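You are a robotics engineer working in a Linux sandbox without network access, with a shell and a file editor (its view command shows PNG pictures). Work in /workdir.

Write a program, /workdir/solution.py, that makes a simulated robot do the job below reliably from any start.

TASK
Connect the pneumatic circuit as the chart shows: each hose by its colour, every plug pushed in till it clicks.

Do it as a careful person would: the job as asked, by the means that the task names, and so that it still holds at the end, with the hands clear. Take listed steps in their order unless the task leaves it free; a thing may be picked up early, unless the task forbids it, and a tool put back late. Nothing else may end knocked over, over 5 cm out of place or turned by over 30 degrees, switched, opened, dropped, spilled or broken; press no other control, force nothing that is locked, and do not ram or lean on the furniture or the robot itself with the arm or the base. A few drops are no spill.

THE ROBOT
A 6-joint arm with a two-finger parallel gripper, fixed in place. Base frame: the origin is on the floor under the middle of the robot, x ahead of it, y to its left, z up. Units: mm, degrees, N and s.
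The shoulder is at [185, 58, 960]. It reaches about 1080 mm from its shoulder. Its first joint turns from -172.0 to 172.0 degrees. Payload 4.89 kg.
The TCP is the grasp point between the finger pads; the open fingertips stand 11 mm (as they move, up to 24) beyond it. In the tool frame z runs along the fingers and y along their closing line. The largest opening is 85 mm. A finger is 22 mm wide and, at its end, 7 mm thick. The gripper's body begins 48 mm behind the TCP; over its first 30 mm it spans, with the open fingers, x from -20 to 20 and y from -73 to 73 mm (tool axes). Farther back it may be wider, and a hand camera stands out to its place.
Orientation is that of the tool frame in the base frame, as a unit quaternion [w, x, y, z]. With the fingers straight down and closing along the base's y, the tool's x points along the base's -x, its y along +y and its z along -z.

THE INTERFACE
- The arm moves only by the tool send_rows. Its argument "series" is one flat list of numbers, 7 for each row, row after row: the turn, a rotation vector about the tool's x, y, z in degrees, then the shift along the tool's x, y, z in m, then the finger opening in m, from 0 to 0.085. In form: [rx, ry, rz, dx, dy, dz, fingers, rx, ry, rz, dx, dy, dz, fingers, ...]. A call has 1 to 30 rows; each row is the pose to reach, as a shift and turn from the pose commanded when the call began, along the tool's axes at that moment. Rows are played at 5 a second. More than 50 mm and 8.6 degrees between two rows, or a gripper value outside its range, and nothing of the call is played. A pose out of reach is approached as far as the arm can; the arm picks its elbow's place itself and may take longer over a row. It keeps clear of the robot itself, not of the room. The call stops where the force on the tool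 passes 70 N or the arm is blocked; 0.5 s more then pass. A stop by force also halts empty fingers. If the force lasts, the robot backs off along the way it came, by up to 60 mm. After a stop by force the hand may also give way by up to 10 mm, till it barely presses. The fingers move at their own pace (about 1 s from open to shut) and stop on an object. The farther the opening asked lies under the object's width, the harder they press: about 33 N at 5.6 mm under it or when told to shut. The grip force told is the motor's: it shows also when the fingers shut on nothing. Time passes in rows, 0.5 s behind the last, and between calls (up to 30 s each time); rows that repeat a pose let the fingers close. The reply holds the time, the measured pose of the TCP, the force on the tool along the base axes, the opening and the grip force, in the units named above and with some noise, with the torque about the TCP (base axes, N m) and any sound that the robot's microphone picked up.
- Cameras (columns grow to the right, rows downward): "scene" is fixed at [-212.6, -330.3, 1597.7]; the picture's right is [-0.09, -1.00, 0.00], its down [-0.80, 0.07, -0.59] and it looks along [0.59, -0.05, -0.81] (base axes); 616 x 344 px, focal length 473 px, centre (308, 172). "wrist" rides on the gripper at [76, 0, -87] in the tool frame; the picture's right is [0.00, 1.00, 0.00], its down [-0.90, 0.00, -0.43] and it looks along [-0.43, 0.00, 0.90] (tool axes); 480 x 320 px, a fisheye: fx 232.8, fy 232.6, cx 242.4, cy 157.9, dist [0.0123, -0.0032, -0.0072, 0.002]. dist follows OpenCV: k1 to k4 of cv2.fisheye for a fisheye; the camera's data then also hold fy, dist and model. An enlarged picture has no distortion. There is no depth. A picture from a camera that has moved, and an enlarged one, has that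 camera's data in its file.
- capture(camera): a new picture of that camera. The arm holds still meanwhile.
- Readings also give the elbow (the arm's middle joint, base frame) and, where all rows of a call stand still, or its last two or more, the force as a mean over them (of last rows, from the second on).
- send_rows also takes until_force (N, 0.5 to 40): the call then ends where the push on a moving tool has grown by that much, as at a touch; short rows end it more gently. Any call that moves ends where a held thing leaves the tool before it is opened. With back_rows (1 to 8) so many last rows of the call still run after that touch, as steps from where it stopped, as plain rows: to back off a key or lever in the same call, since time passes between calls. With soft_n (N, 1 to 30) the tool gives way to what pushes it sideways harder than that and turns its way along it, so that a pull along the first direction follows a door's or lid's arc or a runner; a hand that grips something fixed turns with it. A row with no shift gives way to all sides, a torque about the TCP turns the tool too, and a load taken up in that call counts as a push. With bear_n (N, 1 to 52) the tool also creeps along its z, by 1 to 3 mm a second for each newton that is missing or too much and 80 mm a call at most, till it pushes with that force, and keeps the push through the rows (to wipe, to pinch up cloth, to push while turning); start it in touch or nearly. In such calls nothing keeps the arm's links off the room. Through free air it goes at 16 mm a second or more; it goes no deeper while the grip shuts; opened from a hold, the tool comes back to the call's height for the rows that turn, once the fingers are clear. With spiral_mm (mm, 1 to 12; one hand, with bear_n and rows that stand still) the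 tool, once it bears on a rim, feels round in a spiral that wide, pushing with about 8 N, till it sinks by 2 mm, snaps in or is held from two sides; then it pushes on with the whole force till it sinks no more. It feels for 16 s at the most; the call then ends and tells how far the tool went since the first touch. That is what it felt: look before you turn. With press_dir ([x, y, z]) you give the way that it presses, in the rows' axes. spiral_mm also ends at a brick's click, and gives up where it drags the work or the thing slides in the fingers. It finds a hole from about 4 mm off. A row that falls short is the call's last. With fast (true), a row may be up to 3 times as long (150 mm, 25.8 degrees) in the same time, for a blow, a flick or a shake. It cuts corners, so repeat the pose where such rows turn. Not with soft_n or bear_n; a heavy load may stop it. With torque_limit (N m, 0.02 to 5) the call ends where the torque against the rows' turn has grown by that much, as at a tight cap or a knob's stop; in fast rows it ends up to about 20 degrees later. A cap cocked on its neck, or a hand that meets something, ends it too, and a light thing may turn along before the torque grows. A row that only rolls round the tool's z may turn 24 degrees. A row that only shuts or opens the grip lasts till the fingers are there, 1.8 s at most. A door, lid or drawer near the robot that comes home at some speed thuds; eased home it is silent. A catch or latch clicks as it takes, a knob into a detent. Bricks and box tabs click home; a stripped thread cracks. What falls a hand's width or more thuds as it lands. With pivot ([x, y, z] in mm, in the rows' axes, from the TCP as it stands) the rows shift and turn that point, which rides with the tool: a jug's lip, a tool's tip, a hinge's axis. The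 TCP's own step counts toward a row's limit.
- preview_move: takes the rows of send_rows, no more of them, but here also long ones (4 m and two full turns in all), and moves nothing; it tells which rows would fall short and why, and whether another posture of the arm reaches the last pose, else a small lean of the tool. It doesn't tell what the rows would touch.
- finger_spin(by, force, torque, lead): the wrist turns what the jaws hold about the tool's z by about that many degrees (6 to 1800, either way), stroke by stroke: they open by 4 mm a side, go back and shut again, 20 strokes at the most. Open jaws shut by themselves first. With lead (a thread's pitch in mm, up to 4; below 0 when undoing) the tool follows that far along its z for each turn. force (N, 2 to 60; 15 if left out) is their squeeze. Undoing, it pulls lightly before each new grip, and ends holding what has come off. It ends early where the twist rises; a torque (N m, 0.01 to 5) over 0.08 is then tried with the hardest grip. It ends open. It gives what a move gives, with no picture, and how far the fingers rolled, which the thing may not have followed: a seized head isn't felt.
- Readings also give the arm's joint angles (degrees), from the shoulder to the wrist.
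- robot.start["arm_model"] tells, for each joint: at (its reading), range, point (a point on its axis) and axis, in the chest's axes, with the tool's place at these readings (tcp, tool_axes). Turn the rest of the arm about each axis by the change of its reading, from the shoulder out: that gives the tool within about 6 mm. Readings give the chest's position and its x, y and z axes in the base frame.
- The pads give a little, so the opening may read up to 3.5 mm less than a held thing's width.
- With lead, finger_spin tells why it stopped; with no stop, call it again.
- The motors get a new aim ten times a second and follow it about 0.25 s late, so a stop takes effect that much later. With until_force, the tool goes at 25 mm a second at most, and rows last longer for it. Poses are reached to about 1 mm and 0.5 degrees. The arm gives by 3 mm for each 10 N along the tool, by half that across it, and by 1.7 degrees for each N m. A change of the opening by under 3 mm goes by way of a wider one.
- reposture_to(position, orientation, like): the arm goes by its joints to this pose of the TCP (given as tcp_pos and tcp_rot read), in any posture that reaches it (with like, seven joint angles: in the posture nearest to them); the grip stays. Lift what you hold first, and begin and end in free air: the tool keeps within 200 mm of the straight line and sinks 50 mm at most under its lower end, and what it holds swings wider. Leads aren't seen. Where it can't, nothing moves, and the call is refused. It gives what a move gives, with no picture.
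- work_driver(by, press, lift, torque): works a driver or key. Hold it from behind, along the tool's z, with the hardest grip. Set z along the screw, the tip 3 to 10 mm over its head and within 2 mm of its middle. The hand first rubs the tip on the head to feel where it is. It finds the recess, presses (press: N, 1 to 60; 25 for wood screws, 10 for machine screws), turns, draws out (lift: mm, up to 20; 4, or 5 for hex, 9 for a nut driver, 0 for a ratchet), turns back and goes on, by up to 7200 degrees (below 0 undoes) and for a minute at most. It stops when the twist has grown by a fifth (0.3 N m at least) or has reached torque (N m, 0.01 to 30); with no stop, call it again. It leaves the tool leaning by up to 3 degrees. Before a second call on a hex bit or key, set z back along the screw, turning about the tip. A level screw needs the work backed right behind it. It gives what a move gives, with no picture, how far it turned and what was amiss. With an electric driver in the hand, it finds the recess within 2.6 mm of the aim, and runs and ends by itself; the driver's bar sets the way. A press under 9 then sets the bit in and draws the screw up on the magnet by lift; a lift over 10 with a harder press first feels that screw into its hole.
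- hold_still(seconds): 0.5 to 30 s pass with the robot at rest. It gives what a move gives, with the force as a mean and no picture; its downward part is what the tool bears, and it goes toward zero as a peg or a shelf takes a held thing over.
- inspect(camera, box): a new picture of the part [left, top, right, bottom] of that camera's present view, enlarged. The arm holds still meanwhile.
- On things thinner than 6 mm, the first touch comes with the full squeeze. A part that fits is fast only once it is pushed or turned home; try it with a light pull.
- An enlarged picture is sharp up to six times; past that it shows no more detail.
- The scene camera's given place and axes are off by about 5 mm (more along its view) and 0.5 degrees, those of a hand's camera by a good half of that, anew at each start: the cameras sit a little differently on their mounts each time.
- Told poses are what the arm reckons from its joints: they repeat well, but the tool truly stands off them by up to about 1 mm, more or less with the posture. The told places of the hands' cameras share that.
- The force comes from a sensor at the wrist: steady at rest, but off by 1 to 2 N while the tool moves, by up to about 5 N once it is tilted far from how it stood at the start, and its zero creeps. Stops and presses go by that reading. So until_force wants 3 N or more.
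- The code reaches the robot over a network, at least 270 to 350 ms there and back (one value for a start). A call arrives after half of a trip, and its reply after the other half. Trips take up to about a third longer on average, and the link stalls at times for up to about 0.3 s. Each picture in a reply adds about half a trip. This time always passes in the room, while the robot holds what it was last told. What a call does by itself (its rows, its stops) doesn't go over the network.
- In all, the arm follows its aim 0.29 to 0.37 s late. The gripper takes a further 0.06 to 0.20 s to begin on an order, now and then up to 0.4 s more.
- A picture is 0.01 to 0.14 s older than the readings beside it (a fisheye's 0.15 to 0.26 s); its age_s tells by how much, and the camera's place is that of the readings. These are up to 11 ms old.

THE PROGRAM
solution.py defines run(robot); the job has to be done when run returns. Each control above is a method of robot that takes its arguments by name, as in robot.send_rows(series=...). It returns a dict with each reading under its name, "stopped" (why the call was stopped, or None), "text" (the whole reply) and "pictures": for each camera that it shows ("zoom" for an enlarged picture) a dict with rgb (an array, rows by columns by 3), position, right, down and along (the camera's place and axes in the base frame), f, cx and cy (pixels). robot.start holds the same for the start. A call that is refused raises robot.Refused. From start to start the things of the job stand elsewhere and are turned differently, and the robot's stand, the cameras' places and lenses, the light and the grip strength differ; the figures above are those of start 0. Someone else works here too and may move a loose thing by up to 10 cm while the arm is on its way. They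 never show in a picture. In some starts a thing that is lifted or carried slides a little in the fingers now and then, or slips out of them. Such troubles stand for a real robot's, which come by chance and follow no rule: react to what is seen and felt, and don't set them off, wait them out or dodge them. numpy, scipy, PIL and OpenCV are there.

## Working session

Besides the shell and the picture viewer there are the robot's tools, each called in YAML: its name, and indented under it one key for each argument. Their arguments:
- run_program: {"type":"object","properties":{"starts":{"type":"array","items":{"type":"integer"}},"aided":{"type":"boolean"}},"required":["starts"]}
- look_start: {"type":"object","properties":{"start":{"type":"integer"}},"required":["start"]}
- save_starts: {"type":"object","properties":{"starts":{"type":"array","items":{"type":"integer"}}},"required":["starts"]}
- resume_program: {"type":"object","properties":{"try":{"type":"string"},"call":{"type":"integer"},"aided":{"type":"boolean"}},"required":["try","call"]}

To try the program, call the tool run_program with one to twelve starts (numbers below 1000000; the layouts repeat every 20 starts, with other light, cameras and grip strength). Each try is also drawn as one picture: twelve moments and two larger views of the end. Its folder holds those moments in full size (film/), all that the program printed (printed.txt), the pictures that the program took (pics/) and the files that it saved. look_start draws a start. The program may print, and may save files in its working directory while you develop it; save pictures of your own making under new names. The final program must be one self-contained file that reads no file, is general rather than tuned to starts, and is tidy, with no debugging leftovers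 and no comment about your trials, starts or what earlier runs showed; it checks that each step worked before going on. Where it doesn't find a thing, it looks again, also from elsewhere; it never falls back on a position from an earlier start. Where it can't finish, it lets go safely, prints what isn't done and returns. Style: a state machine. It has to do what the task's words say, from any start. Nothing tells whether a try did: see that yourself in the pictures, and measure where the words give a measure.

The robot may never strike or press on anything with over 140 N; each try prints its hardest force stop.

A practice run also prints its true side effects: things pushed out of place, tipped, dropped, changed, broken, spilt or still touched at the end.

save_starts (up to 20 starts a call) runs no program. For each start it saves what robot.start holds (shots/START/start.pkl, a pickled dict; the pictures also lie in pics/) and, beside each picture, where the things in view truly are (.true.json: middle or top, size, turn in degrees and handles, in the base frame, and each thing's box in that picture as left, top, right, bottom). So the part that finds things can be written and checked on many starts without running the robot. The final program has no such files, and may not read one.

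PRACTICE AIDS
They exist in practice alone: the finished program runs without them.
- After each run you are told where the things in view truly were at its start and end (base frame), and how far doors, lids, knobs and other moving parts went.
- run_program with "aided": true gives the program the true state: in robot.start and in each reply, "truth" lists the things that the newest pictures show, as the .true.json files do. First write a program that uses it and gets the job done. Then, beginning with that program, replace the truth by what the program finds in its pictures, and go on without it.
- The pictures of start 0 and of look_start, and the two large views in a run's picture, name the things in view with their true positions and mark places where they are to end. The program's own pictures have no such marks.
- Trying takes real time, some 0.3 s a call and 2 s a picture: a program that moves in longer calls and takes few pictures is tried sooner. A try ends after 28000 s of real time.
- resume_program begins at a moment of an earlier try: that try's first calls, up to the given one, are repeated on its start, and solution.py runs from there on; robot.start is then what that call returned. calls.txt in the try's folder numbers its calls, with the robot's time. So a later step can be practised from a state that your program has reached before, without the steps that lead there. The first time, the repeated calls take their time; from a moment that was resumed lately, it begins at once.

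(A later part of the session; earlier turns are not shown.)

```bash
cd /workdir/dev && cat build.sh && wc -l p[0-9]_*.py hooks.py && cat p1_core.py
```

```text
cd /workdir/dev; cat p[0-9]_*.py hooks.py > ../solution.py; python3 -m py_compile ../solution.py; rm -rf ../__pycache__
  522 p1_core.py
  288 p2_sight.py
  129 p3_room.py
  276 p4_plan.py
  394 p5_job.py
   58 hooks.py
 1667 total
"""Connects the hoses of a pneumatic training board as its chart shows.

Lengths are in mm, angles in degrees. Once the board is found, all places are in the board's
frame: origin on the table under the AIR port, x along the valve, y toward the chart, z up.
"""
import itertools
from collections import Counter
from dataclasses import dataclass

import cv2
import numpy as np
from numpy.lib.stride_tricks import sliding_window_view
from scipy.ndimage import map_coordinates
from scipy.optimize import least_squares
from scipy.sparse.csgraph import dijkstra
from scipy.spatial import cKDTree
from scipy.spatial.transform import Rotation

UP = np.array([0.0, 0.0, 1.0])
FRONT = -90.0  # heading from the board toward the table's front edge

# The training board and its bench.
PORTS = {name: np.array(place, float) for name, place in {
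    "AIR": (0, 0, 54), "P": (120, 0, 54), "A": (175, 0, 54), "B": (230, 0, 54),
    "OUT": (13, 90, 54), "IN": (97, 90, 54), "PUSH": (23, 185, 64), "PULL": (207, 185, 64)}.items()}
PORT_PLACES = np.array(list(PORTS.values()))
RING_RADIUS = 8.45
SLOT_PITCH = 50.0
BOXES = np.array([
    [(-65, -75, 0), (315, 225, 20)],  # plate
    [(-34, -37, 20), (37, 23, 54)],  # supply
    [(91, -37, 20), (259, 23, 54)],  # valve
    [(259, -19, 25), (284, 5, 49)],  # valve button
    [(-9, 58, 20), (119, 106, 54)],  # throttle
    [(46, 77, 54), (64, 95, 72)],  # throttle knob
    [(5, 150, 20), (225, 200, 64)],  # cylinder
    [(225, 164, 30), (302, 186, 52)],  # piston rod
], float)
CLUTTER = np.array([
    [(583, -95, 0), (800, 300, 55)],  # wash tub
    [(400, 390, 0), (860, 560, 70)],  # cartons along the back
], float)
TABLE_LEFT, TABLE_RIGHT, TABLE_FRONT, TABLE_BACK = -320.0, 585.0, -130.0, 450.0
WALL = -340.0

# The chart leans back behind the board and shows it at about full size; its frame lies in its lower edge.
CHART_PLACE = np.array([100.0, 350.0, 120.0])
CHART_SLOPE = np.array([0.0, 0.5, 0.866])
CHART_DOTS = np.array([(x - 125, 0, 0) + (0.9 * y + 62.5) * CHART_SLOPE for x, y, _ in PORT_PLACES])
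CHART_BOX = np.array([(-210, 0, 0), (210, 193, 265)], float)

# Hoses and plugs; places along a plug are counted from the middle of its body toward its tip.
HOSE_LENGTH = 340.0
PLUG_RADIUS, PLUG_FACE, PLUG_TIP, PLUG_TAIL = 7.0, 11.0, 20.5, -21.0
PLUG_FLANKS = [(18, 2.7), (15.5, 2.7), (13, 2.7), (9.5, 6.85), (7, 6.85), (-9, 6.85),
               (-12, 6.25), (-14, 5.1), (-16, 4.5), (-18.5, 4.5)]  # place and radius
PLUG_RIMS = [(20.5, 1.5, 3), (11, 6.6, 11), (-11, 6.85, 5),
             (-15, 4.5, 5), (-19.6, 4.5, 5), (-21, 3.9, 3)]  # place, radius and weight

TRAVEL_HEIGHT = 290.0  # above the arches of connected hoses
HUB = np.array([130.0, 40.0, TRAVEL_HEIGHT])  # free air over the board
CAMERA = np.array([76.3, 0.0, -86.7])  # in the tool frame
CLEAR_SIGHT = np.array([-0.139, 0.0, 0.990])  # middle of the view that the fingers leave free


class Setback(Exception):
    """A step did not work; the state machine recovers and looks again."""


# ---------------------------------------------------------------- geometry

def norm(v):
    return np.linalg.norm(v, axis=-1)


def unit(v):
    v = np.asarray(v, float)
    return v / np.maximum(norm(v), 1e-9)[..., None]


def level(heading):
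    """The horizontal unit vector of a heading."""
    a = np.radians(heading)
    return np.stack([np.cos(a), np.sin(a), np.zeros_like(a)], -1)


def heading_of(v):
    return np.degrees(np.arctan2(v[..., 1], v[..., 0]))


def wrap(angle):
    return (angle + 180.0) % 360.0 - 180.0


def turn(rotvec):
    return Rotation.from_rotvec(rotvec, degrees=True).as_matrix()


def angle_between(a, b):
    return np.degrees(np.arccos(np.clip((unit(a) * unit(b)).sum(-1), -1, 1)))


def ramp(x, zero, one):
    return np.clip((x - zero) / (one - zero), 0.0, 1.0)


def at_least(point, height):
    return np.maximum(point, [-np.inf, -np.inf, height])


def attitude(heading, pitch=0.0, roll=0.0):
    """Tool axes: fingers down, camera toward the heading, then fingers swung toward it by pitch."""
    heading, pitch, roll = np.broadcast_arrays(heading, pitch, roll)
    swing = turn(np.stack([roll, -pitch, 0 * roll], -1))
    return turn(heading[..., None] * UP) @ swing @ np.diag([1.0, -1.0, -1.0])


def attitude_angles(axes):
    """The inverse of attitude."""
    swing = unit(np.cross(-UP, axes[:, 2])) * angle_between(-UP, axes[:, 2])
    heading = heading_of(turn(-swing) @ axes[:, 0])
    local = turn(-heading * UP) @ swing
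    return np.array([heading, -local[1], local[0]])


def viewpoint(target, eye, heading):
    """The tool pose that has its camera at the eye and the target clear of the fingers."""
    sight = unit(np.subtract(target, eye))
    axes = attitude(heading)
    now = axes @ CLEAR_SIGHT
    axes = turn(unit(np.cross(now, sight)) * angle_between(now, sight)) @ axes
    return eye - axes @ CAMERA, axes


def box_distance(points, low, high):
    beyond = np.maximum(low - points, points - high)
    return norm(np.maximum(beyond, 0)) + np.minimum(beyond.max(-1), 0)


def ground_height(points):
    """Height of the table or the part of the board under each point."""
    xy = np.asarray(points)[..., None, :2]
    over = ((xy >= BOXES[:, 0, :2]) & (xy <= BOXES[:, 1, :2])).all(-1)
    return (over * BOXES[:, 1, 2]).max(-1)


def free_run(origin, directions):
    """How far rays go before they meet the board or the table."""
    d = np.where(np.abs(directions) < 1e-9, 1e-9, directions)
    run = np.where(d[..., 2] < 0, -origin[2] / d[..., 2], 1e5)
    for low, high in BOXES:
        a, b = (low - origin) / d, (high - origin) / d
        near, far = np.minimum(a, b).max(-1), np.maximum(a, b).min(-1)
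        run = np.where((near < far) & (near > 0), np.minimum(run, near), run)
    return run


# ---------------------------------------------------------------- arm

FREE_RANGES = np.array([(-108, 180), (-180, 180), (12, 160), (-180, 250), (23, 147), (-180, 180)])  # clear of the body
CALL_ROWS = 30
BRISK = np.ones(2) / 2
STEADY = np.convolve(np.ones(5), np.ones(6)) / 30  # averages over the swing of a hanging hose


class Arm:
    """Kinematics and motion of the arm in a chosen upright frame."""

    def __init__(self, robot):
        self.robot = robot
        self.origin, self.yaw = np.zeros(3), 0.0
        self.camera_error = np.zeros(6)
        model = robot.start["arm_model"]
        points, sideways = np.array(model["point"]), np.array(model["axis"][1])
        flat = points - np.outer(points @ sideways, sideways)
        self.shoulder = points[0] + robot.start["chest position"]
        self.upper, self.fore = norm(flat[3] - flat[1]), norm(flat[4] - flat[3])
        self.offsets = (points - points[0]) @ sideways
        self.neck, self.reach = np.abs(model["axis"][5:] @ (model["tcp"] - points[5]))
        self.limits = np.clip(np.delete(model["range"], 2, 0), FREE_RANGES[:, :1], FREE_RANGES[:, 1:])
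        self.jaws = 85.0
        self.clicked = False
        self.note(robot.start)
        self.aim = self.pos, self.axes
        self.camera_offset = robot.start["pictures"]["wrist"]["position"] - self.pos - self.axes @ CAMERA

    def note(self, reply):
        self.reply = reply
        w, x, y, z = reply["tcp_rot"]
        back = turn(-self.yaw * UP)
        self.pos = back @ (reply["tcp_pos"] - self.origin)
        self.axes = back @ Rotation.from_quat([x, y, z, w]).as_matrix()
        self.force = back @ reply.get("mean force", reply["wrist_force"])
        self.opening = reply["opening"]
        self.clicked |= "snap" in str(reply.get("heard"))

    def shift_frame(self, origin, yaw):
        """Goes over to a frame that is given in the present one."""
        back = turn(-yaw * UP)
        self.origin = self.origin + turn(self.yaw * UP) @ origin
        self.yaw += yaw
        self.shoulder = back @ (self.shoulder - origin)
        self.aim = back @ (self.aim[0] - origin), back @ self.aim[1]
        self.note(self.reply)

    def solve(self, pos, axes):
        """Joint angles (NaN out of reach) and the links as (start, end, radius), for many poses."""
        z = axes[..., 2]
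        wrist = pos - self.reach * z
        out = wrist - self.shoulder
        with np.errstate(invalid="ignore"):
            bearing = heading_of(out) - np.degrees(np.arcsin(self.offsets[6] / norm(out[..., :2])))
            ahead, side = level(bearing), level(bearing + 90)
            neck = unit(np.cross(z, side))
            knee = wrist - self.neck * neck
            far, high = ((knee - self.shoulder) * ahead).sum(-1), (knee - self.shoulder)[..., 2]
            bend = np.arccos((far ** 2 + high ** 2 - self.upper ** 2 - self.fore ** 2)
                             / (2 * self.upper * self.fore))
        lean = np.arctan2(far, high) - np.arctan2(self.fore * np.sin(bend), self.upper + self.fore * np.cos(bend))
        nod = lean + bend + np.arctan2(neck[..., 2], (neck * ahead).sum(-1))
        roll = np.arctan2(-(axes[..., 1] * neck).sum(-1), -(axes[..., 0] * neck).sum(-1))
        joints = np.stack([wrap(bearing + self.yaw), *np.degrees([lean, bend, nod]),
                           angle_between(z, side), -np.degrees(roll)], -1)
        top = self.shoulder + self.upper * (np.sin(lean)[..., None] * ahead + np.cos(lean)[..., None] * UP)
        cuff = knee + (self.offsets[4] - self.offsets[6]) * side
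        links = {
            "wrist 3": (wrist + 100 * z, wrist - 20 * z, 43),
            "wrist 2": (wrist, knee - 20 * neck, 43),
            "wrist 1": (knee, cuff - 20 * side, 43),
            "forearm": (cuff, top + self.offsets[3] * side, 45),
            "upper arm": (self.shoulder + self.offsets[1] * side, top + self.offsets[1] * side, 60),
        }
        return joints, links

    def ease(self, pos, axes):
        """How far poses are from the joints' limits, the stand and folding onto the arm; under 0 is too near."""
        joints, links = self.solve(pos, axes)
        spare = np.minimum(joints - self.limits[:, 0], self.limits[:, 1] - joints).min(-1) - 3
        cuff = links["forearm"][0] - self.shoulder
        spare = np.minimum(spare, joints[..., 0] + 105 - 5 * ramp(cuff[..., 2], 380, 460))
        spare = np.minimum(spare, np.maximum(cuff[..., 2] + 75, norm(cuff[..., :2]) - 300) / 2)
        upper = np.linspace(*links["upper arm"][:2], 8, axis=-2)
        for name in ("wrist 3", "wrist 2"):
            balls = np.linspace(*links[name][:2], 3, axis=-2)
            gap = norm(balls[..., None, :] - upper[..., None, :, :]).min((-1, -2))
            spare = np.minimum(spare, (gap - 135) / 3)
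        return np.nan_to_num(spare, nan=-100.0)

    def angles(self, pos, axes):
        """Heading, pitch and roll of a pose, the heading unwound as the last joint has it."""
        angles = attitude_angles(axes)
        joints, _ = self.solve(pos, axes)
        wound = np.nan_to_num(joints[0] - self.yaw - joints[5] + 180)
        angles[0] = wound + wrap(angles[0] - wound)
        return angles

    def route(self, poses, pace=44.0, blend=BRISK, start=None):
        """Rows from the start or the present aim through the poses, blended so that each call begins and ends softly."""
        knots = [np.r_[pos, self.angles(pos, axes)] for pos, axes in [start or self.aim, *poses]]
        steps = [knots[0]]
        for a, b in zip(knots, knots[1:]):
            swing = abs(b[3] - a[3]) * 0.25 + norm(b[3:] - a[3:])
            steps += list(np.linspace(a, b, int(max(norm(b[:3] - a[:3]) / pace, swing / 8.0)) + 2)[1:])
        spare = len(blend) - 1
        calls = [np.pad(steps[first:first + CALL_ROWS - spare + 1], [(spare - 1, spare), (0, 0)], "edge")
                 for first in range(0, len(steps) - 1, CALL_ROWS - spare)]
        rows = np.vstack([sliding_window_view(call, len(blend), axis=0) @ blend for call in calls])
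        return rows[:, :3], attitude(*rows[:, 3:].T)

    def play(self, places, attitudes, jaws=None, **guards):
        """Sends rows. Returns whether a guard ended them early; any other stop is a setback."""
        self.jaws = self.jaws if jaws is None else jaws
        for first in range(0, len(places), CALL_ROWS):
            pos, axes = places[first:first + CALL_ROWS], attitudes[first:first + CALL_ROWS]
            start, frame = self.aim
            rows = np.column_stack([Rotation.from_matrix(frame.T @ axes).as_rotvec(degrees=True),
                                    (pos - start) @ frame / 1000, np.full(len(pos), self.jaws / 1000)])
            self.note(self.robot.send_rows(series=rows.ravel().tolist(), **guards))
            self.aim = pos[-1], axes[-1]
            short = "approached as far as" in self.reply["text"]
            if self.reply["stopped"] or short:
                self.aim = self.pos, self.axes
                if short or not guards or "left the tool" in self.reply["stopped"]:
                    raise Setback(f"a move ended early ({self.reply['stopped'] or 'out of reach'})")
                return True
        return False

    def slide(self, goal, pace=25.0, rest=0, jaws=None, **guards):
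        """Goes straight to the goal without turning, and stays there for rest rows."""
        start, axes = self.aim
        places = np.linspace(start, goal, int(norm(goal - start) / pace) + 2)[1:]
        places = np.vstack([places, np.tile(goal, (rest, 1))])
        return self.play(places, np.tile(axes, (len(places), 1, 1)), jaws, **guards)

    def settle(self, pos, axes):
        """Goes to a pose nearby, in free air, and takes out what the reading is off by."""
        for _ in range(3):
            self.aim = self.pos, self.axes
            if norm(self.pos - pos) > 0.4 or np.abs(self.axes - axes).max() > 0.02:
                self.play(*self.route([(pos, axes)] * 2, pace=12.0))
        self.aim = self.pos, self.axes

    def view(self, picture, camera="wrist"):
        if camera == "wrist":
            return View(picture, self.origin + self.camera_offset, self.yaw, self.camera_error)
        return View(picture, self.origin, self.yaw, np.zeros(6))

    def capture(self, camera="wrist"):
        return self.view(self.robot.capture(camera=camera)["pictures"][camera], camera)

    def enlarge(self, camera, pixel, half):
        height, width = self.robot.start["pictures"][camera]["rgb"].shape[:2]
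        half = min(half, height / 2 - 1)
        x, y = np.clip(pixel, half, [width - half, height - half])
        box = [int(round(v)) for v in (x - half, y - half, x + half, y + half)]
        return self.view(self.robot.inspect(camera=camera, box=box)["pictures"]["zoom"], camera)

    def zoom(self, target, radius):
        """An enlarged wrist picture of what lies within the radius of the target."""
        lens = self.view(self.robot.start["pictures"]["wrist"])
        local = self.axes.T @ (target - self.pos) - CAMERA
        pixel = lens.pixels(np.array([[0, 1, 0], [-0.903, 0, -0.429], [-0.429, 0, 0.903]]) @ local)
        return self.enlarge("wrist", pixel, max(36.0, lens.focal[0] * np.arctan(radius / norm(local))))


# ---------------------------------------------------------------- pictures

COLOURS = ("orange", "black", "blue", "red")
HUES = {"red": (-4, 17), "orange": (23.5, 10.5), "yellow": (47, 13), "green": (130, 25), "blue": (215, 25)}


class View:
    """A picture with its camera, in the arm's present frame."""

    def __init__(self, picture, origin, yaw, error):
        back = turn(-yaw * UP)
        left, _, right = np.linalg.svd(np.column_stack([picture[k] for k in ("right", "down", "along")]))
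        axes = back @ left @ right
        self.pos = back @ (picture["position"] - origin) + axes @ error[:3]
        self.axes = axes @ turn(error[3:])
        self.focal = np.array([picture["f"], picture.get("fy", picture["f"])])
        self.centre = np.array([picture["cx"], picture["cy"]]) - 0.5
        self.bulge = picture.get("dist")
        self.rgb = picture["rgb"]
        self.maps = {}

    def bent(self, angle):
        return 1 + sum(k * angle ** (2 * n + 2) for n, k in enumerate(self.bulge))

    def pixels(self, local):
        if self.bulge is None:
            return local[..., :2] / np.maximum(local[..., 2:], 1e-3) * self.focal + self.centre
        off = norm(local[..., :2]) + 1e-9
        angle = np.arctan2(off, local[..., 2])
        return local[..., :2] * (angle * self.bent(angle) / off)[..., None] * self.focal + self.centre

    def project(self, points):
        return self.pixels((points - self.pos) @ self.axes)

    def rays(self, pixels):
        xy = (np.asarray(pixels, float) - self.centre) / self.focal
        if self.bulge is not None:
            off = norm(xy) + 1e-9
            angle = off / self.bent(off / self.bent(off))
            xy = xy * (np.tan(angle) / off)[..., None]
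        return unit(np.concatenate([xy, np.ones_like(xy[..., :1])], -1)) @ self.axes.T

    def on_level(self, pixels, height):
        rays = self.rays(pixels)
        return self.pos + rays * ((height - self.pos[2]) / rays[..., 2])[..., None]

    def scale(self, point):
        """Pixels per mm at a point."""
        offset = point - self.pos
        return self.focal[0] / (offset @ self.axes[:, 2] if self.bulge is None else norm(offset))

    def contains(self, pixels, border=2):
        return ((pixels >= border) & (pixels < np.array(self.rgb.shape[1::-1]) - border)).all(-1)

    def balanced(self):
        """The picture, smoothed, with its grey surfaces made neutral and of brightness 1."""
        if "balanced" not in self.maps:
            image = cv2.GaussianBlur(self.rgb.astype(np.float32), (0, 0), 0.7)
            some = image[::4, ::4].reshape(-1, 3)
            top = some.max(1)
            grey = some[(np.ptp(some, axis=1) < 0.36 * top) & (top > 0.4 * np.percentile(top, 85)) & (top < 245)]
            self.maps["balanced"] = image / (np.median(grey, 0) if len(grey) > 50 else 128.0)
        return self.maps["balanced"]

    def tint(self, colour):
        """The saturation of each pixel that has the colour's hue."""
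        if colour not in self.maps:
            hue, saturation, value = cv2.split(cv2.cvtColor(self.balanced(), cv2.COLOR_RGB2HSV))
            middle, spread = HUES[colour]
            near = ramp(np.abs(wrap(hue - middle)), spread + 1.5, spread - 1.5)
            self.maps[colour] = near * saturation * value / (value + 0.08)
        return self.maps[colour]

    def blackness(self, scale):
        """0 to 1: dark patches up to a plug's width and dark lines of a hose's, their highlights aside."""
        value = self.balanced().max(-1) + 0.02
        found = np.zeros_like(value)
        for highlight, width, grey, black in ((6, 30, 0.56, 0.38), (1.5, 9, 0.75, 0.52)):
            matt = cv2.morphologyEx(value, cv2.MORPH_OPEN, disc(highlight * scale))
            around = cv2.morphologyEx(matt, cv2.MORPH_CLOSE, np.ones_like(disc(width * scale)))
            found = np.maximum(found, ramp(matt / around, grey, black) * ramp(matt, grey + 0.05, black + 0.05))
        return found * ramp(np.max([self.tint(colour) for colour in HUES], 0), 0.45, 0.3)

    def likeness(self, colour, scale):
        """0 to 1: how much each pixel looks like a hose, a plug or a dot of the colour."""
        return self.blackness(scale) if colour == "black" else ramp(self.tint(colour), 0.15, 0.5)

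    def colours(self, pixels):
        return np.stack([sample(plane, pixels) for plane in np.moveaxis(self.balanced(), -1, 0)], -1)


def disc(diameter):
    size = int(diameter) // 2 * 2 + 1
    return cv2.getStructuringElement(cv2.MORPH_ELLIPSE, (size, size))


def sample(image, pixels):
    return map_coordinates(image, [pixels[..., 1], pixels[..., 0]], order=1, mode="nearest")


def blobs(mask, least=1, most=np.inf):
    """Middles and areas of a mask's patches, the largest first."""
    _, _, stats, middles = cv2.connectedComponentsWithStats(mask.astype(np.uint8))
    areas = stats[1:, cv2.CC_STAT_AREA]
    keep = [k for k in np.argsort(-areas) if least <= areas[k] <= most]
    return middles[1:][keep], areas[keep]


def find_rings(view):
    """Pixels of the middles of all whole blue rings."""
    outlines, nesting = cv2.findContours((view.tint("blue") > 0.25).astype(np.uint8),
                                         cv2.RETR_CCOMP, cv2.CHAIN_APPROX_NONE)
    found = []
    for k, outline in enumerate(outlines):
        if nesting[0, k, 3] < 0 and len(outline) > 14:
            middle, (a, b), _ = cv2.fitEllipse(outline)
            if min(a, b) > 0.4 * max(a, b) and abs(cv2.contourArea(outline) / (np.pi * a * b / 4) - 1) < 0.08:
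                found.append((-a * b, *middle))
    return np.array(sorted(found)[:20]).reshape(-1, 3)[:, 1:]


def placed(model, pose):
    """Model points moved by a pose (x, y, z, yaw)."""
    return model @ turn(pose[3] * UP).T + pose[:3]


def match_pattern(view, pixels, model, heights, slack):
    """The upright pose that puts most model points on marks in the picture, and their count."""
    best = (0.0, 0, None)
    if len(pixels) < 4:
        return None, 0
    shape = model[:, 0] + 1j * model[:, 1]
    first, second = np.triu_indices(len(model), 1)
    sides = shape[second] - shape[first]
    for height in heights:
        spots = view.on_level(pixels[None], height + model[:, 2:])
        spots = spots[..., 0] + 1j * spots[..., 1]
        seen = spots[second][:, None, :] - spots[first][:, :, None]
        fits = (np.abs(np.abs(seen) - np.abs(sides)[:, None, None]) < slack / 2) & (np.abs(seen) > 150)
        pair, a, b = np.nonzero(fits)
        if len(pair) == 0:
            continue
        spin = np.exp(1j * np.angle(seen[pair, a, b] / sides[pair]))
        shift = spots[first[pair], a] - spin * shape[first[pair]]
        miss = np.abs((shift[:, None] + spin[:, None] * shape)[..., None] - spots).min(-1)
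        score = np.maximum(0, 1 - (miss / slack) ** 2).sum(1)
        k = score.argmax()
        if score[k] > best[0]:
            pose = np.array([shift[k].real, shift[k].imag, height, np.degrees(np.angle(spin[k]))])
            best = (score[k], int((miss[k] < slack).sum()), pose)
    return best[2], best[1]


def board_pose(view):
    """The pose of the board if the picture shows the pattern of its ports."""
    heights = np.arange(view.pos[2] - 1400, view.pos[2] - 150, 8.0)
    pose, count = match_pattern(view, find_rings(view), PORT_PLACES, heights, 7.0)
    if count < 6:
        return None
    beside_air = placed(PORTS["AIR"] + 18 * level(np.array([0.0, 90.0, 180.0])), pose)
    return pose if sample(view.tint("yellow"), view.project(beside_air)).mean() > 0.2 else None


def board_hints(view):
    """Pixels and sizes of green patches with a yellow one beside them, as throttle and supply are."""
    greens, green_areas = blobs(view.tint("green") > 0.3, 20)
    yellows, yellow_areas = blobs(view.tint("yellow") > 0.45, 12)
    hints = []
    for green, area in zip(greens[:6], green_areas):
        if ((norm(yellows - green) < 3.5 * np.sqrt(area)) & (yellow_areas < 4 * area)).any():
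            hints.append((green, 3.5 * np.sqrt(area)))
    return hints


def fit_board(views):
    """The board's pose and the camera's mounting error that best explain the rings in the views."""
    sightings = []
    for view in views:
        rings = find_rings(view)
        pose, count = match_pattern(view, rings, PORT_PLACES, np.arange(-48.0, 49, 6), 6.0)
        if count >= 4:
            ports = placed(PORT_PLACES, pose)
            gaps = norm(view.project(ports)[:, None] - rings) / view.scale(ports)[:, None]
            whole = gaps.min(1) < 5
            sightings.append((view, PORT_PLACES[whole], rings[gaps.argmin(1)[whole]]))
    if not sightings:
        raise Setback("the board's ports are not in view")

    def misfit(x):
        parts = [view.pixels(((placed(ports, x[:4]) - view.pos) @ view.axes - x[4:7]) @ turn(x[7:])) - rings
                 for view, ports, rings in sightings]
        return np.r_[np.concatenate(parts).ravel(), 0.1 * x[4:7], x[7:]]

    fit = least_squares(misfit, np.zeros(10), loss="soft_l1", f_scale=0.5)
    if np.median(np.abs(fit.fun)) > 1.0:
        raise Setback("the ports in view do not fit the board")
    return fit.x[:4], fit.x[4:], len(sightings)
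```

```bash
cd /workdir/dev && cat p2_sight.py
```

```text
def read_chart(view):
    """The chart's pose, and the two ports that it gives each colour (None where that is unclear)."""
    scale = view.scale(CHART_PLACE)
    dots = [blobs(cv2.erode((view.likeness(colour, scale) > 0.5).astype(np.uint8), disc(8 * scale)),
                  2, 150 * scale ** 2)[0][:12] for colour in COLOURS]
    pose, count = match_pattern(view, np.vstack(dots), CHART_DOTS, [0.0], 12.0)
    if count < 5 or abs(pose[3]) > 60:
        return None, None
    patches = view.project(placed(CHART_DOTS, pose))[:, None] + 3 * scale * level(np.arange(0, 360, 45.0))[:, :2]
    votes = np.array([sample(view.likeness(colour, scale), patches).mean(1) for colour in COLOURS])
    circuit = {colour: [port for port, vote in zip(PORTS, votes.T) if vote.argmax() == k and vote[k] > 0.4]
               for k, colour in enumerate(COLOURS)}
    return pose, circuit if all(len(ports) == 2 for ports in circuit.values()) else None


# ---------------------------------------------------------------- hoses and plugs

@dataclass(eq=False)
class Plug:
    """A plug by the middle of its body and the direction of its tip."""
    centre: np.ndarray
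    axis: np.ndarray
    colour: str = ""
    score: float = 0.0

    @staticmethod
    def seated_in(port):
        return Plug(PORTS[port] + PLUG_FACE * UP, -UP)

    def carried(self, pos, axes):
        """Where a plug that is given in the tool frame lies with the tool at this pose."""
        return Plug(pos + axes @ self.centre, axes @ self.axis)

    def held_by(self, pos, axes):
        """The inverse of carried."""
        return Plug((self.centre - pos) @ axes, self.axis @ axes, self.colour, self.score)

    def at(self, along):
        return self.centre + np.multiply.outer(along, self.axis)

    def distance(self, points):
        along = np.clip((points - self.centre) @ self.axis, -15, 11)
        return norm(points - self.at(along)) - PLUG_RADIUS


def plug_probes():
    """Places (along, across) in a plug's outline, weighted by whether its colour belongs there."""
    groups = [(1.0, (-10, -5, 0, 5, 9), (-5, 0, 5)), (0.3, (-23, -26, -29), (0,)),
              (-0.7, (-10, -5, 0, 5, 9), (-9.5, 9.5)), (-0.3, (16,), (-5.5, 5.5)),
              (-0.3, (-19,), (-6.5, 6.5)), (-0.3, (19, 23, 26, 29), (0,))]
    return np.array([(a, b, weight / len(along) / len(across)) for weight, along, across in groups
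                     for a in along for b in across]).T


def plug_scores(views, maps, centres, axes):
    """How well plugs at these places would fit the pictures; about 1 is a good fit."""
    along, across, weights = plug_probes()
    scores = []
    for view, likeness in zip(views, maps):
        side = unit(np.cross(axes, centres - view.pos))
        points = centres[..., None, :] + along[:, None] * axes[..., None, :] + across[:, None] * side[..., None, :]
        scores.append(sample(likeness, view.project(points)) @ weights)
    return np.mean(scores, 0)


def plug_outline(axis, sight):
    """Points on a plug's outline, from its middle, the outward directions there, and the picture's two ways."""
    side = unit(np.cross(axis, sight))
    onward, rim = np.cross(sight, side), np.cross(axis, side)
    rim *= np.sign(rim @ onward)
    points, outward = [], []
    for out in (side, -side):
        for along, radius in [*((along, 6.85) for along in range(-9, 10, 3)), (-17.3, 4.5), (-23, 1.9)]:
            points.append(along * axis + radius * out)
            outward.append(out)
        points.append(-12.5 * axis + 5.7 * out)
        outward.append(unit(out - 0.8 * onward))
        for across in (3.8, 4.6, 5.4):
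            points.append(PLUG_FACE * axis + across * out + np.sqrt(6.6 ** 2 - across ** 2) * rim)
            outward.append(onward)
    return np.array(points), np.array(outward), side, onward


def outline_shift(view, likeness, centre, axis, span):
    """The shift and the new side direction that lay a plug's outline on the edges within a span of it.

    Edges are those of the likeness or, without one, the sharp edges of the picture itself.
    """
    sight = unit(centre - view.pos)
    points, outward, side, onward = plug_outline(axis, sight)
    steps = np.linspace(-span, span, 25)
    lines = view.project(centre + points + steps[:, None, None] * outward)
    if likeness is None:
        change = norm(np.gradient(np.sqrt(view.colours(lines)), axis=0))
    else:
        change = np.maximum(0, -np.gradient(sample(likeness, lines), axis=0))
    offsets = steps @ change ** 4 / ((change ** 4).sum(0) + 1e-12)
    trust = weights = ramp(change.sum(0), 0.05, 0.3) * view.contains(lines[12])
    effect = np.column_stack([outward @ side, outward @ onward, (outward * np.cross(sight, points)).sum(1)])
    for _ in range(5):
        x = np.linalg.solve(effect.T * weights @ effect + 0.02 * np.eye(3), effect.T * weights @ offsets)
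        weights = trust / (1 + ((effect @ x - offsets) / (0.25 * span)) ** 2)
    return x[0] * side + x[1] * onward, unit(side + x[2] * onward)


def follow_outline(views, guides, centre, axis, span, flat):
    """One step toward the middle and axis of a plug that agree with its outline in all the views."""
    shifts, sides = np.swapaxes([outline_shift(*seen, centre, axis, span) for seen in zip(views, guides)], 0, 1)
    sights = unit([centre - view.pos for view in views])
    centre = centre + np.linalg.solve((len(views) + 0.002) * np.eye(3) - sights.T @ sights, shifts.sum(0))
    axis = unit(np.linalg.solve(sides.T @ sides + 0.01 * np.eye(3), axis))
    if flat:
        sight = sights.sum(0) / sights[:, 2].sum()
        return centre + sight * (ground_height(centre) + PLUG_RADIUS - centre[2]), unit(axis - sight * axis[2])
    return centre, axis


def sharpest_place(views, centre, axis, reach):
    """The middle and axis nearby at which a plug's outline is sharpest, unlike its shadow's, and that sharpness."""
    moves = np.array(list(itertools.product(*(np.arange(-reach, reach + 0.1, step) for step in (0.5, 1.0, 0.75)))))
    shifts, turns = moves[:, :2] @ [unit(np.cross(UP, axis)), 0.6 * axis], turn(4 * moves[:, 2:] * UP)
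    sharpness = 0.0
    for view in views:
        points, outward, _, _ = plug_outline(axis, unit(centre - view.pos))
        step = max(0.35, 0.8 / view.scale(centre)) * outward
        lines = centre + shifts[:, None] + np.array([points - step, points + step])[:, None] @ np.swapaxes(turns, 1, 2)
        change = norm(np.diff(np.sqrt(view.colours(view.project(lines))), axis=0)[0])
        sharpness += (change / (change + 0.15)).mean(1) / len(views)
    k = sharpness.argmax()
    return centre + shifts[k], turns[k] @ axis, sharpness[k]


def fit_plug(views, maps, colour, centre, axis):
    """The plug near a guess, with a score for how well it fits; it lies flat unless the views tell otherwise."""
    fits = []
    for flat, favour in ((True, 1.07), (False, 1.0)):
        place = centre, axis
        for _ in range(2):
            place = follow_outline(views, maps, *place, 3.0, flat)
        place = sharpest_place(views, *place, 3.0)[:2]
        for span in (1.8, 1.2):
            place = follow_outline(views, [None] * len(views), *place, span, flat)
        fits.append((favour * sharpest_place(views, *place, 0.0)[2], place))
    plug = Plug(*max(fits, key=lambda fit: fit[0])[1], colour)
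    plug.score = plug_scores(views, maps, plug.centre, plug.axis) + 0.4 * (ferrule_shine(views, plug) - 1)
    return plug


def ferrule_shine(views, plug):
    """0 to 1: how clearly the metal ferrule stands out behind the plug's body."""
    shine = []
    for view in views:
        across = np.outer([-3, -1.5, 0, 1.5, 3], unit(np.cross(plug.axis, plug.centre - view.pos)))
        ferrule, body = view.colours(view.project(plug.at([-17.3, -11])[:, None] + across)).min(-1).mean(-1)
        shine.append(ramp(ferrule / (body + 0.02), 1.2, 1.9))
    return np.mean(shine)


def hose_points(views, maps, scale):
    """Points on the middle lines of what all views show in one colour, and the radius there."""
    radii = [cv2.distanceTransform((m > 0.5).astype(np.uint8), cv2.DIST_L2, 5) / scale for m in maps]
    ridges = [0.7 * cv2.GaussianBlur(m, (0, 0), scale) + 0.3 * cv2.GaussianBlur(m, (0, 0), 4 * scale) for m in maps]
    crest = (radii[0] > 0.9) & (radii[0] < 11) & (radii[0] + 0.75 / scale > cv2.dilate(radii[0], disc(3)))
    pixels = np.argwhere(crest)[:, ::-1]
    pixels = pixels[np.unique(pixels // (2 * scale), axis=0, return_index=True)[1]]
    points = views[0].on_level(pixels, np.arange(-9, 0.5 * views[0].pos[2], 1.5)[:, None])
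    seen = [view.project(points) for view in views]
    match = np.min([sample(ridge, at) * view.contains(at) for view, ridge, at in zip(views, ridges, seen)][1:], 0)
    rays = views[0].rays(pixels)
    above = free_run(views[0].pos, rays) - norm(points - views[0].pos)
    worth = np.minimum(match, 1.1 * sample(ridges[0], pixels)) + 0.2 * match + 0.25 * (above < 16) - 2 * (above < -6)
    best = worth.argmax(0), np.arange(len(pixels))
    radius = np.median([sample(r, at[best]) for r, at in zip(radii, seen)], 0)
    good = match[best] > 0.4
    return points[best][good], radius[good]


def is_fixture(points, colour):
    """Which of the points of a colour belong to the bench and not to a hose."""
    x, y, z = points.T
    fixed = (x < WALL) | (x > TABLE_RIGHT - 3) | (y < TABLE_FRONT - 5) | (box_distance(points, *CLUTTER[1]) < 0)
    if colour == "blue":
        offsets = points[:, None] - PORT_PLACES
        fixed |= ((norm(offsets[..., :2]) < 11) & (offsets[..., 2] < 5)).any(1)
    if colour == "red":
        fixed |= box_distance(points, *BOXES[3]) < 3
    if colour == "orange":
        fixed |= box_distance(points, *BOXES[1]) < 2
    if colour == "black":
        fixed |= (x < WALL + 14) | (np.min([box_distance(points, *box) for box in BOXES], 0) < 4)
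    return fixed


def is_lookalike(view, points, colour):
    """Which of the points the view shows in front of a ring, a slot or a dark edge of their own colour."""
    rays = unit(points - view.pos)
    behind = view.pos + rays * free_run(view.pos, rays)[:, None]
    if colour == "blue":
        return (norm(behind[:, None] - PORT_PLACES) < RING_RADIUS + 1).any(1)
    if colour == "black":
        slot, edge = np.abs(behind[:, 1] % SLOT_PITCH - SLOT_PITCH / 2) < 5, behind[:, 2] < 19
        return (box_distance(behind, *BOXES[0]) < 3) & (slot | edge) | (behind[:, 2] > 24) & (behind[:, 0] > 259)
    return np.zeros(len(points), bool)


def find_hose(views, colour, target):
    """Points along the hose of a colour, and its plugs, as far as all the views show them."""
    scale = views[0].scale(target)
    maps = [view.likeness(colour, scale) for view in views]
    points, radius = hose_points(views, maps, scale)
    loose = ~is_fixture(points, colour) & (~is_lookalike(views[0], points, colour) | (radius > 5.5))
    points, radius = points[loose], radius[loose]
    seeds = points[radius > 4.2][np.argsort(-radius[radius > 4.2])]
    directions = np.array([-UP] + [unit(level(heading) + np.tan(np.radians(rise)) * UP)
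                                   for heading in np.arange(0, 360, 12.0) for rise in (-65, -40, -20, 0, 25)])
    plugs = []
    for _ in range(10):
        if len(seeds) == 0:
            break
        centres = seeds[0] + np.arange(-8, 9, 4.0)[:, None, None] * directions
        scores = plug_scores(views, maps, centres, directions)
        shift, k = np.unravel_index(scores.argmax(), scores.shape)
        keep = norm(seeds - seeds[0]) > 8
        if scores.max() > 0.45:
            plug = fit_plug(views, maps, colour, centres[shift, k], directions[k])
            least = 0.7 if is_lookalike(views[0], plug.centre[None], colour)[0] else 0.55
            if plug.score > least and not is_fixture(plug.centre[None], colour)[0]:
                plugs.append(plug)
                keep &= plug.distance(seeds) > 2
        seeds = seeds[keep]
    crowded = cKDTree(points).query_ball_point(points, 8.0, return_length=True) >= 4
    return points[crowded], distinct(plugs)


def distinct(plugs):
    """The plugs without those that overlap a better fit, the best first."""
    kept = []
    for plug in sorted(plugs, key=lambda plug: -plug.score):
        if all(norm((other.centre - plug.centre) * [1, 1, 0.3]) > 12 for other in kept):
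            kept.append(plug)
    return kept


def looks_empty(views, port):
    """Whether the views show the port's blue ring around an open hole."""
    circles = PORTS[port] + np.array([6.2, 2.5])[:, None, None] * level(np.arange(0, 360, 20.0))
    ring, hole = np.median([(sample(view.tint("blue"), view.project(circles)) > 0.3).mean(1) for view in views], 0)
    return ring > 0.9 and hole < 0.2


def ring_offset(view, port, heading):
    """How far a port's ring lies from its place, toward the heading and to the left of it; None if it is hidden."""
    tries = np.array(list(itertools.product(np.arange(-6, 6.1, 0.5), np.arange(-4, 4.1, 0.2))))
    middles = PORTS[port] + tries @ level(heading + np.array([0.0, 90.0]))
    circles = np.multiply.outer(RING_RADIUS + np.array([-1.2, -0.6, -0.2, 0.2, 0.6, 1.2]), level(np.arange(0, 360, 10.0)))
    blue = sample(ramp(view.tint("blue"), 0.15, 0.45), view.project(middles[:, None, None] + circles)).mean(-1)
    contrast = blue[:, :3].mean(1) - blue[:, 3:].mean(1)
    return tries[contrast.argmax()] if contrast.max() > 0.45 else None


def edge_maps(view, blur):
    """0 to 1: how sharply the picture changes from column to column, and from row to row."""
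    image = cv2.GaussianBlur(np.sqrt(view.balanced()), (0, 0), 0.8)
    changes = [norm(np.gradient(image, axis=axis)) for axis in (1, 0)]
    return [cv2.GaussianBlur(change / (change + 0.03), (0, 0), blur) for change in changes]


def fit_held(view, guess, side):
    """The plug between the fingers, which close along the side; about 0.7 is a good score."""
    flanks = [(along, sign * radius, 0) for sign in (-1, 1) for along, radius in PLUG_FLANKS]
    rims = [(along, radius * np.sin(angle), radius * np.cos(angle))
            for along, radius, count in PLUG_RIMS for angle in np.linspace(-0.9, 0.9, count)]
    along, across, near = np.array(flanks + rims).T[..., None]
    sight = unit(guess.centre - view.pos)
    shifts = np.array([np.cross(sight, side), side, sight])
    best = np.zeros(4)
    for blur, steps, counts in ((2.0, (0.4, 0.5, 2, 6), (28, 3, 5, 7)), (0.7, (0.15, 0.15, 0.5, 2), (5, 3, 8, 5))):
        tries = best + steps * np.array(list(itertools.product(*(range(-n, n + 1) for n in counts))))
        centres, axes = guess.centre + tries[:, :3] @ shifts, turn(tries[:, 3:] * side) @ guess.axis
        fronts = np.cross(side, axes)
        pixels = view.project(centres[:, None] + along * axes[:, None] + across * side + near * fronts[:, None])
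        columns, rows = edge_maps(view, blur)
        scores = np.hstack([sample(columns, pixels[:, :len(flanks)]), sample(rows, pixels[:, len(flanks):])]).mean(1)
        k = (scores - np.abs(tries) @ [0.002, 0, 0.003, 0.001]).argmax()
        best = tries[k]
    return Plug(centres[k], axes[k], score=scores[k])
```

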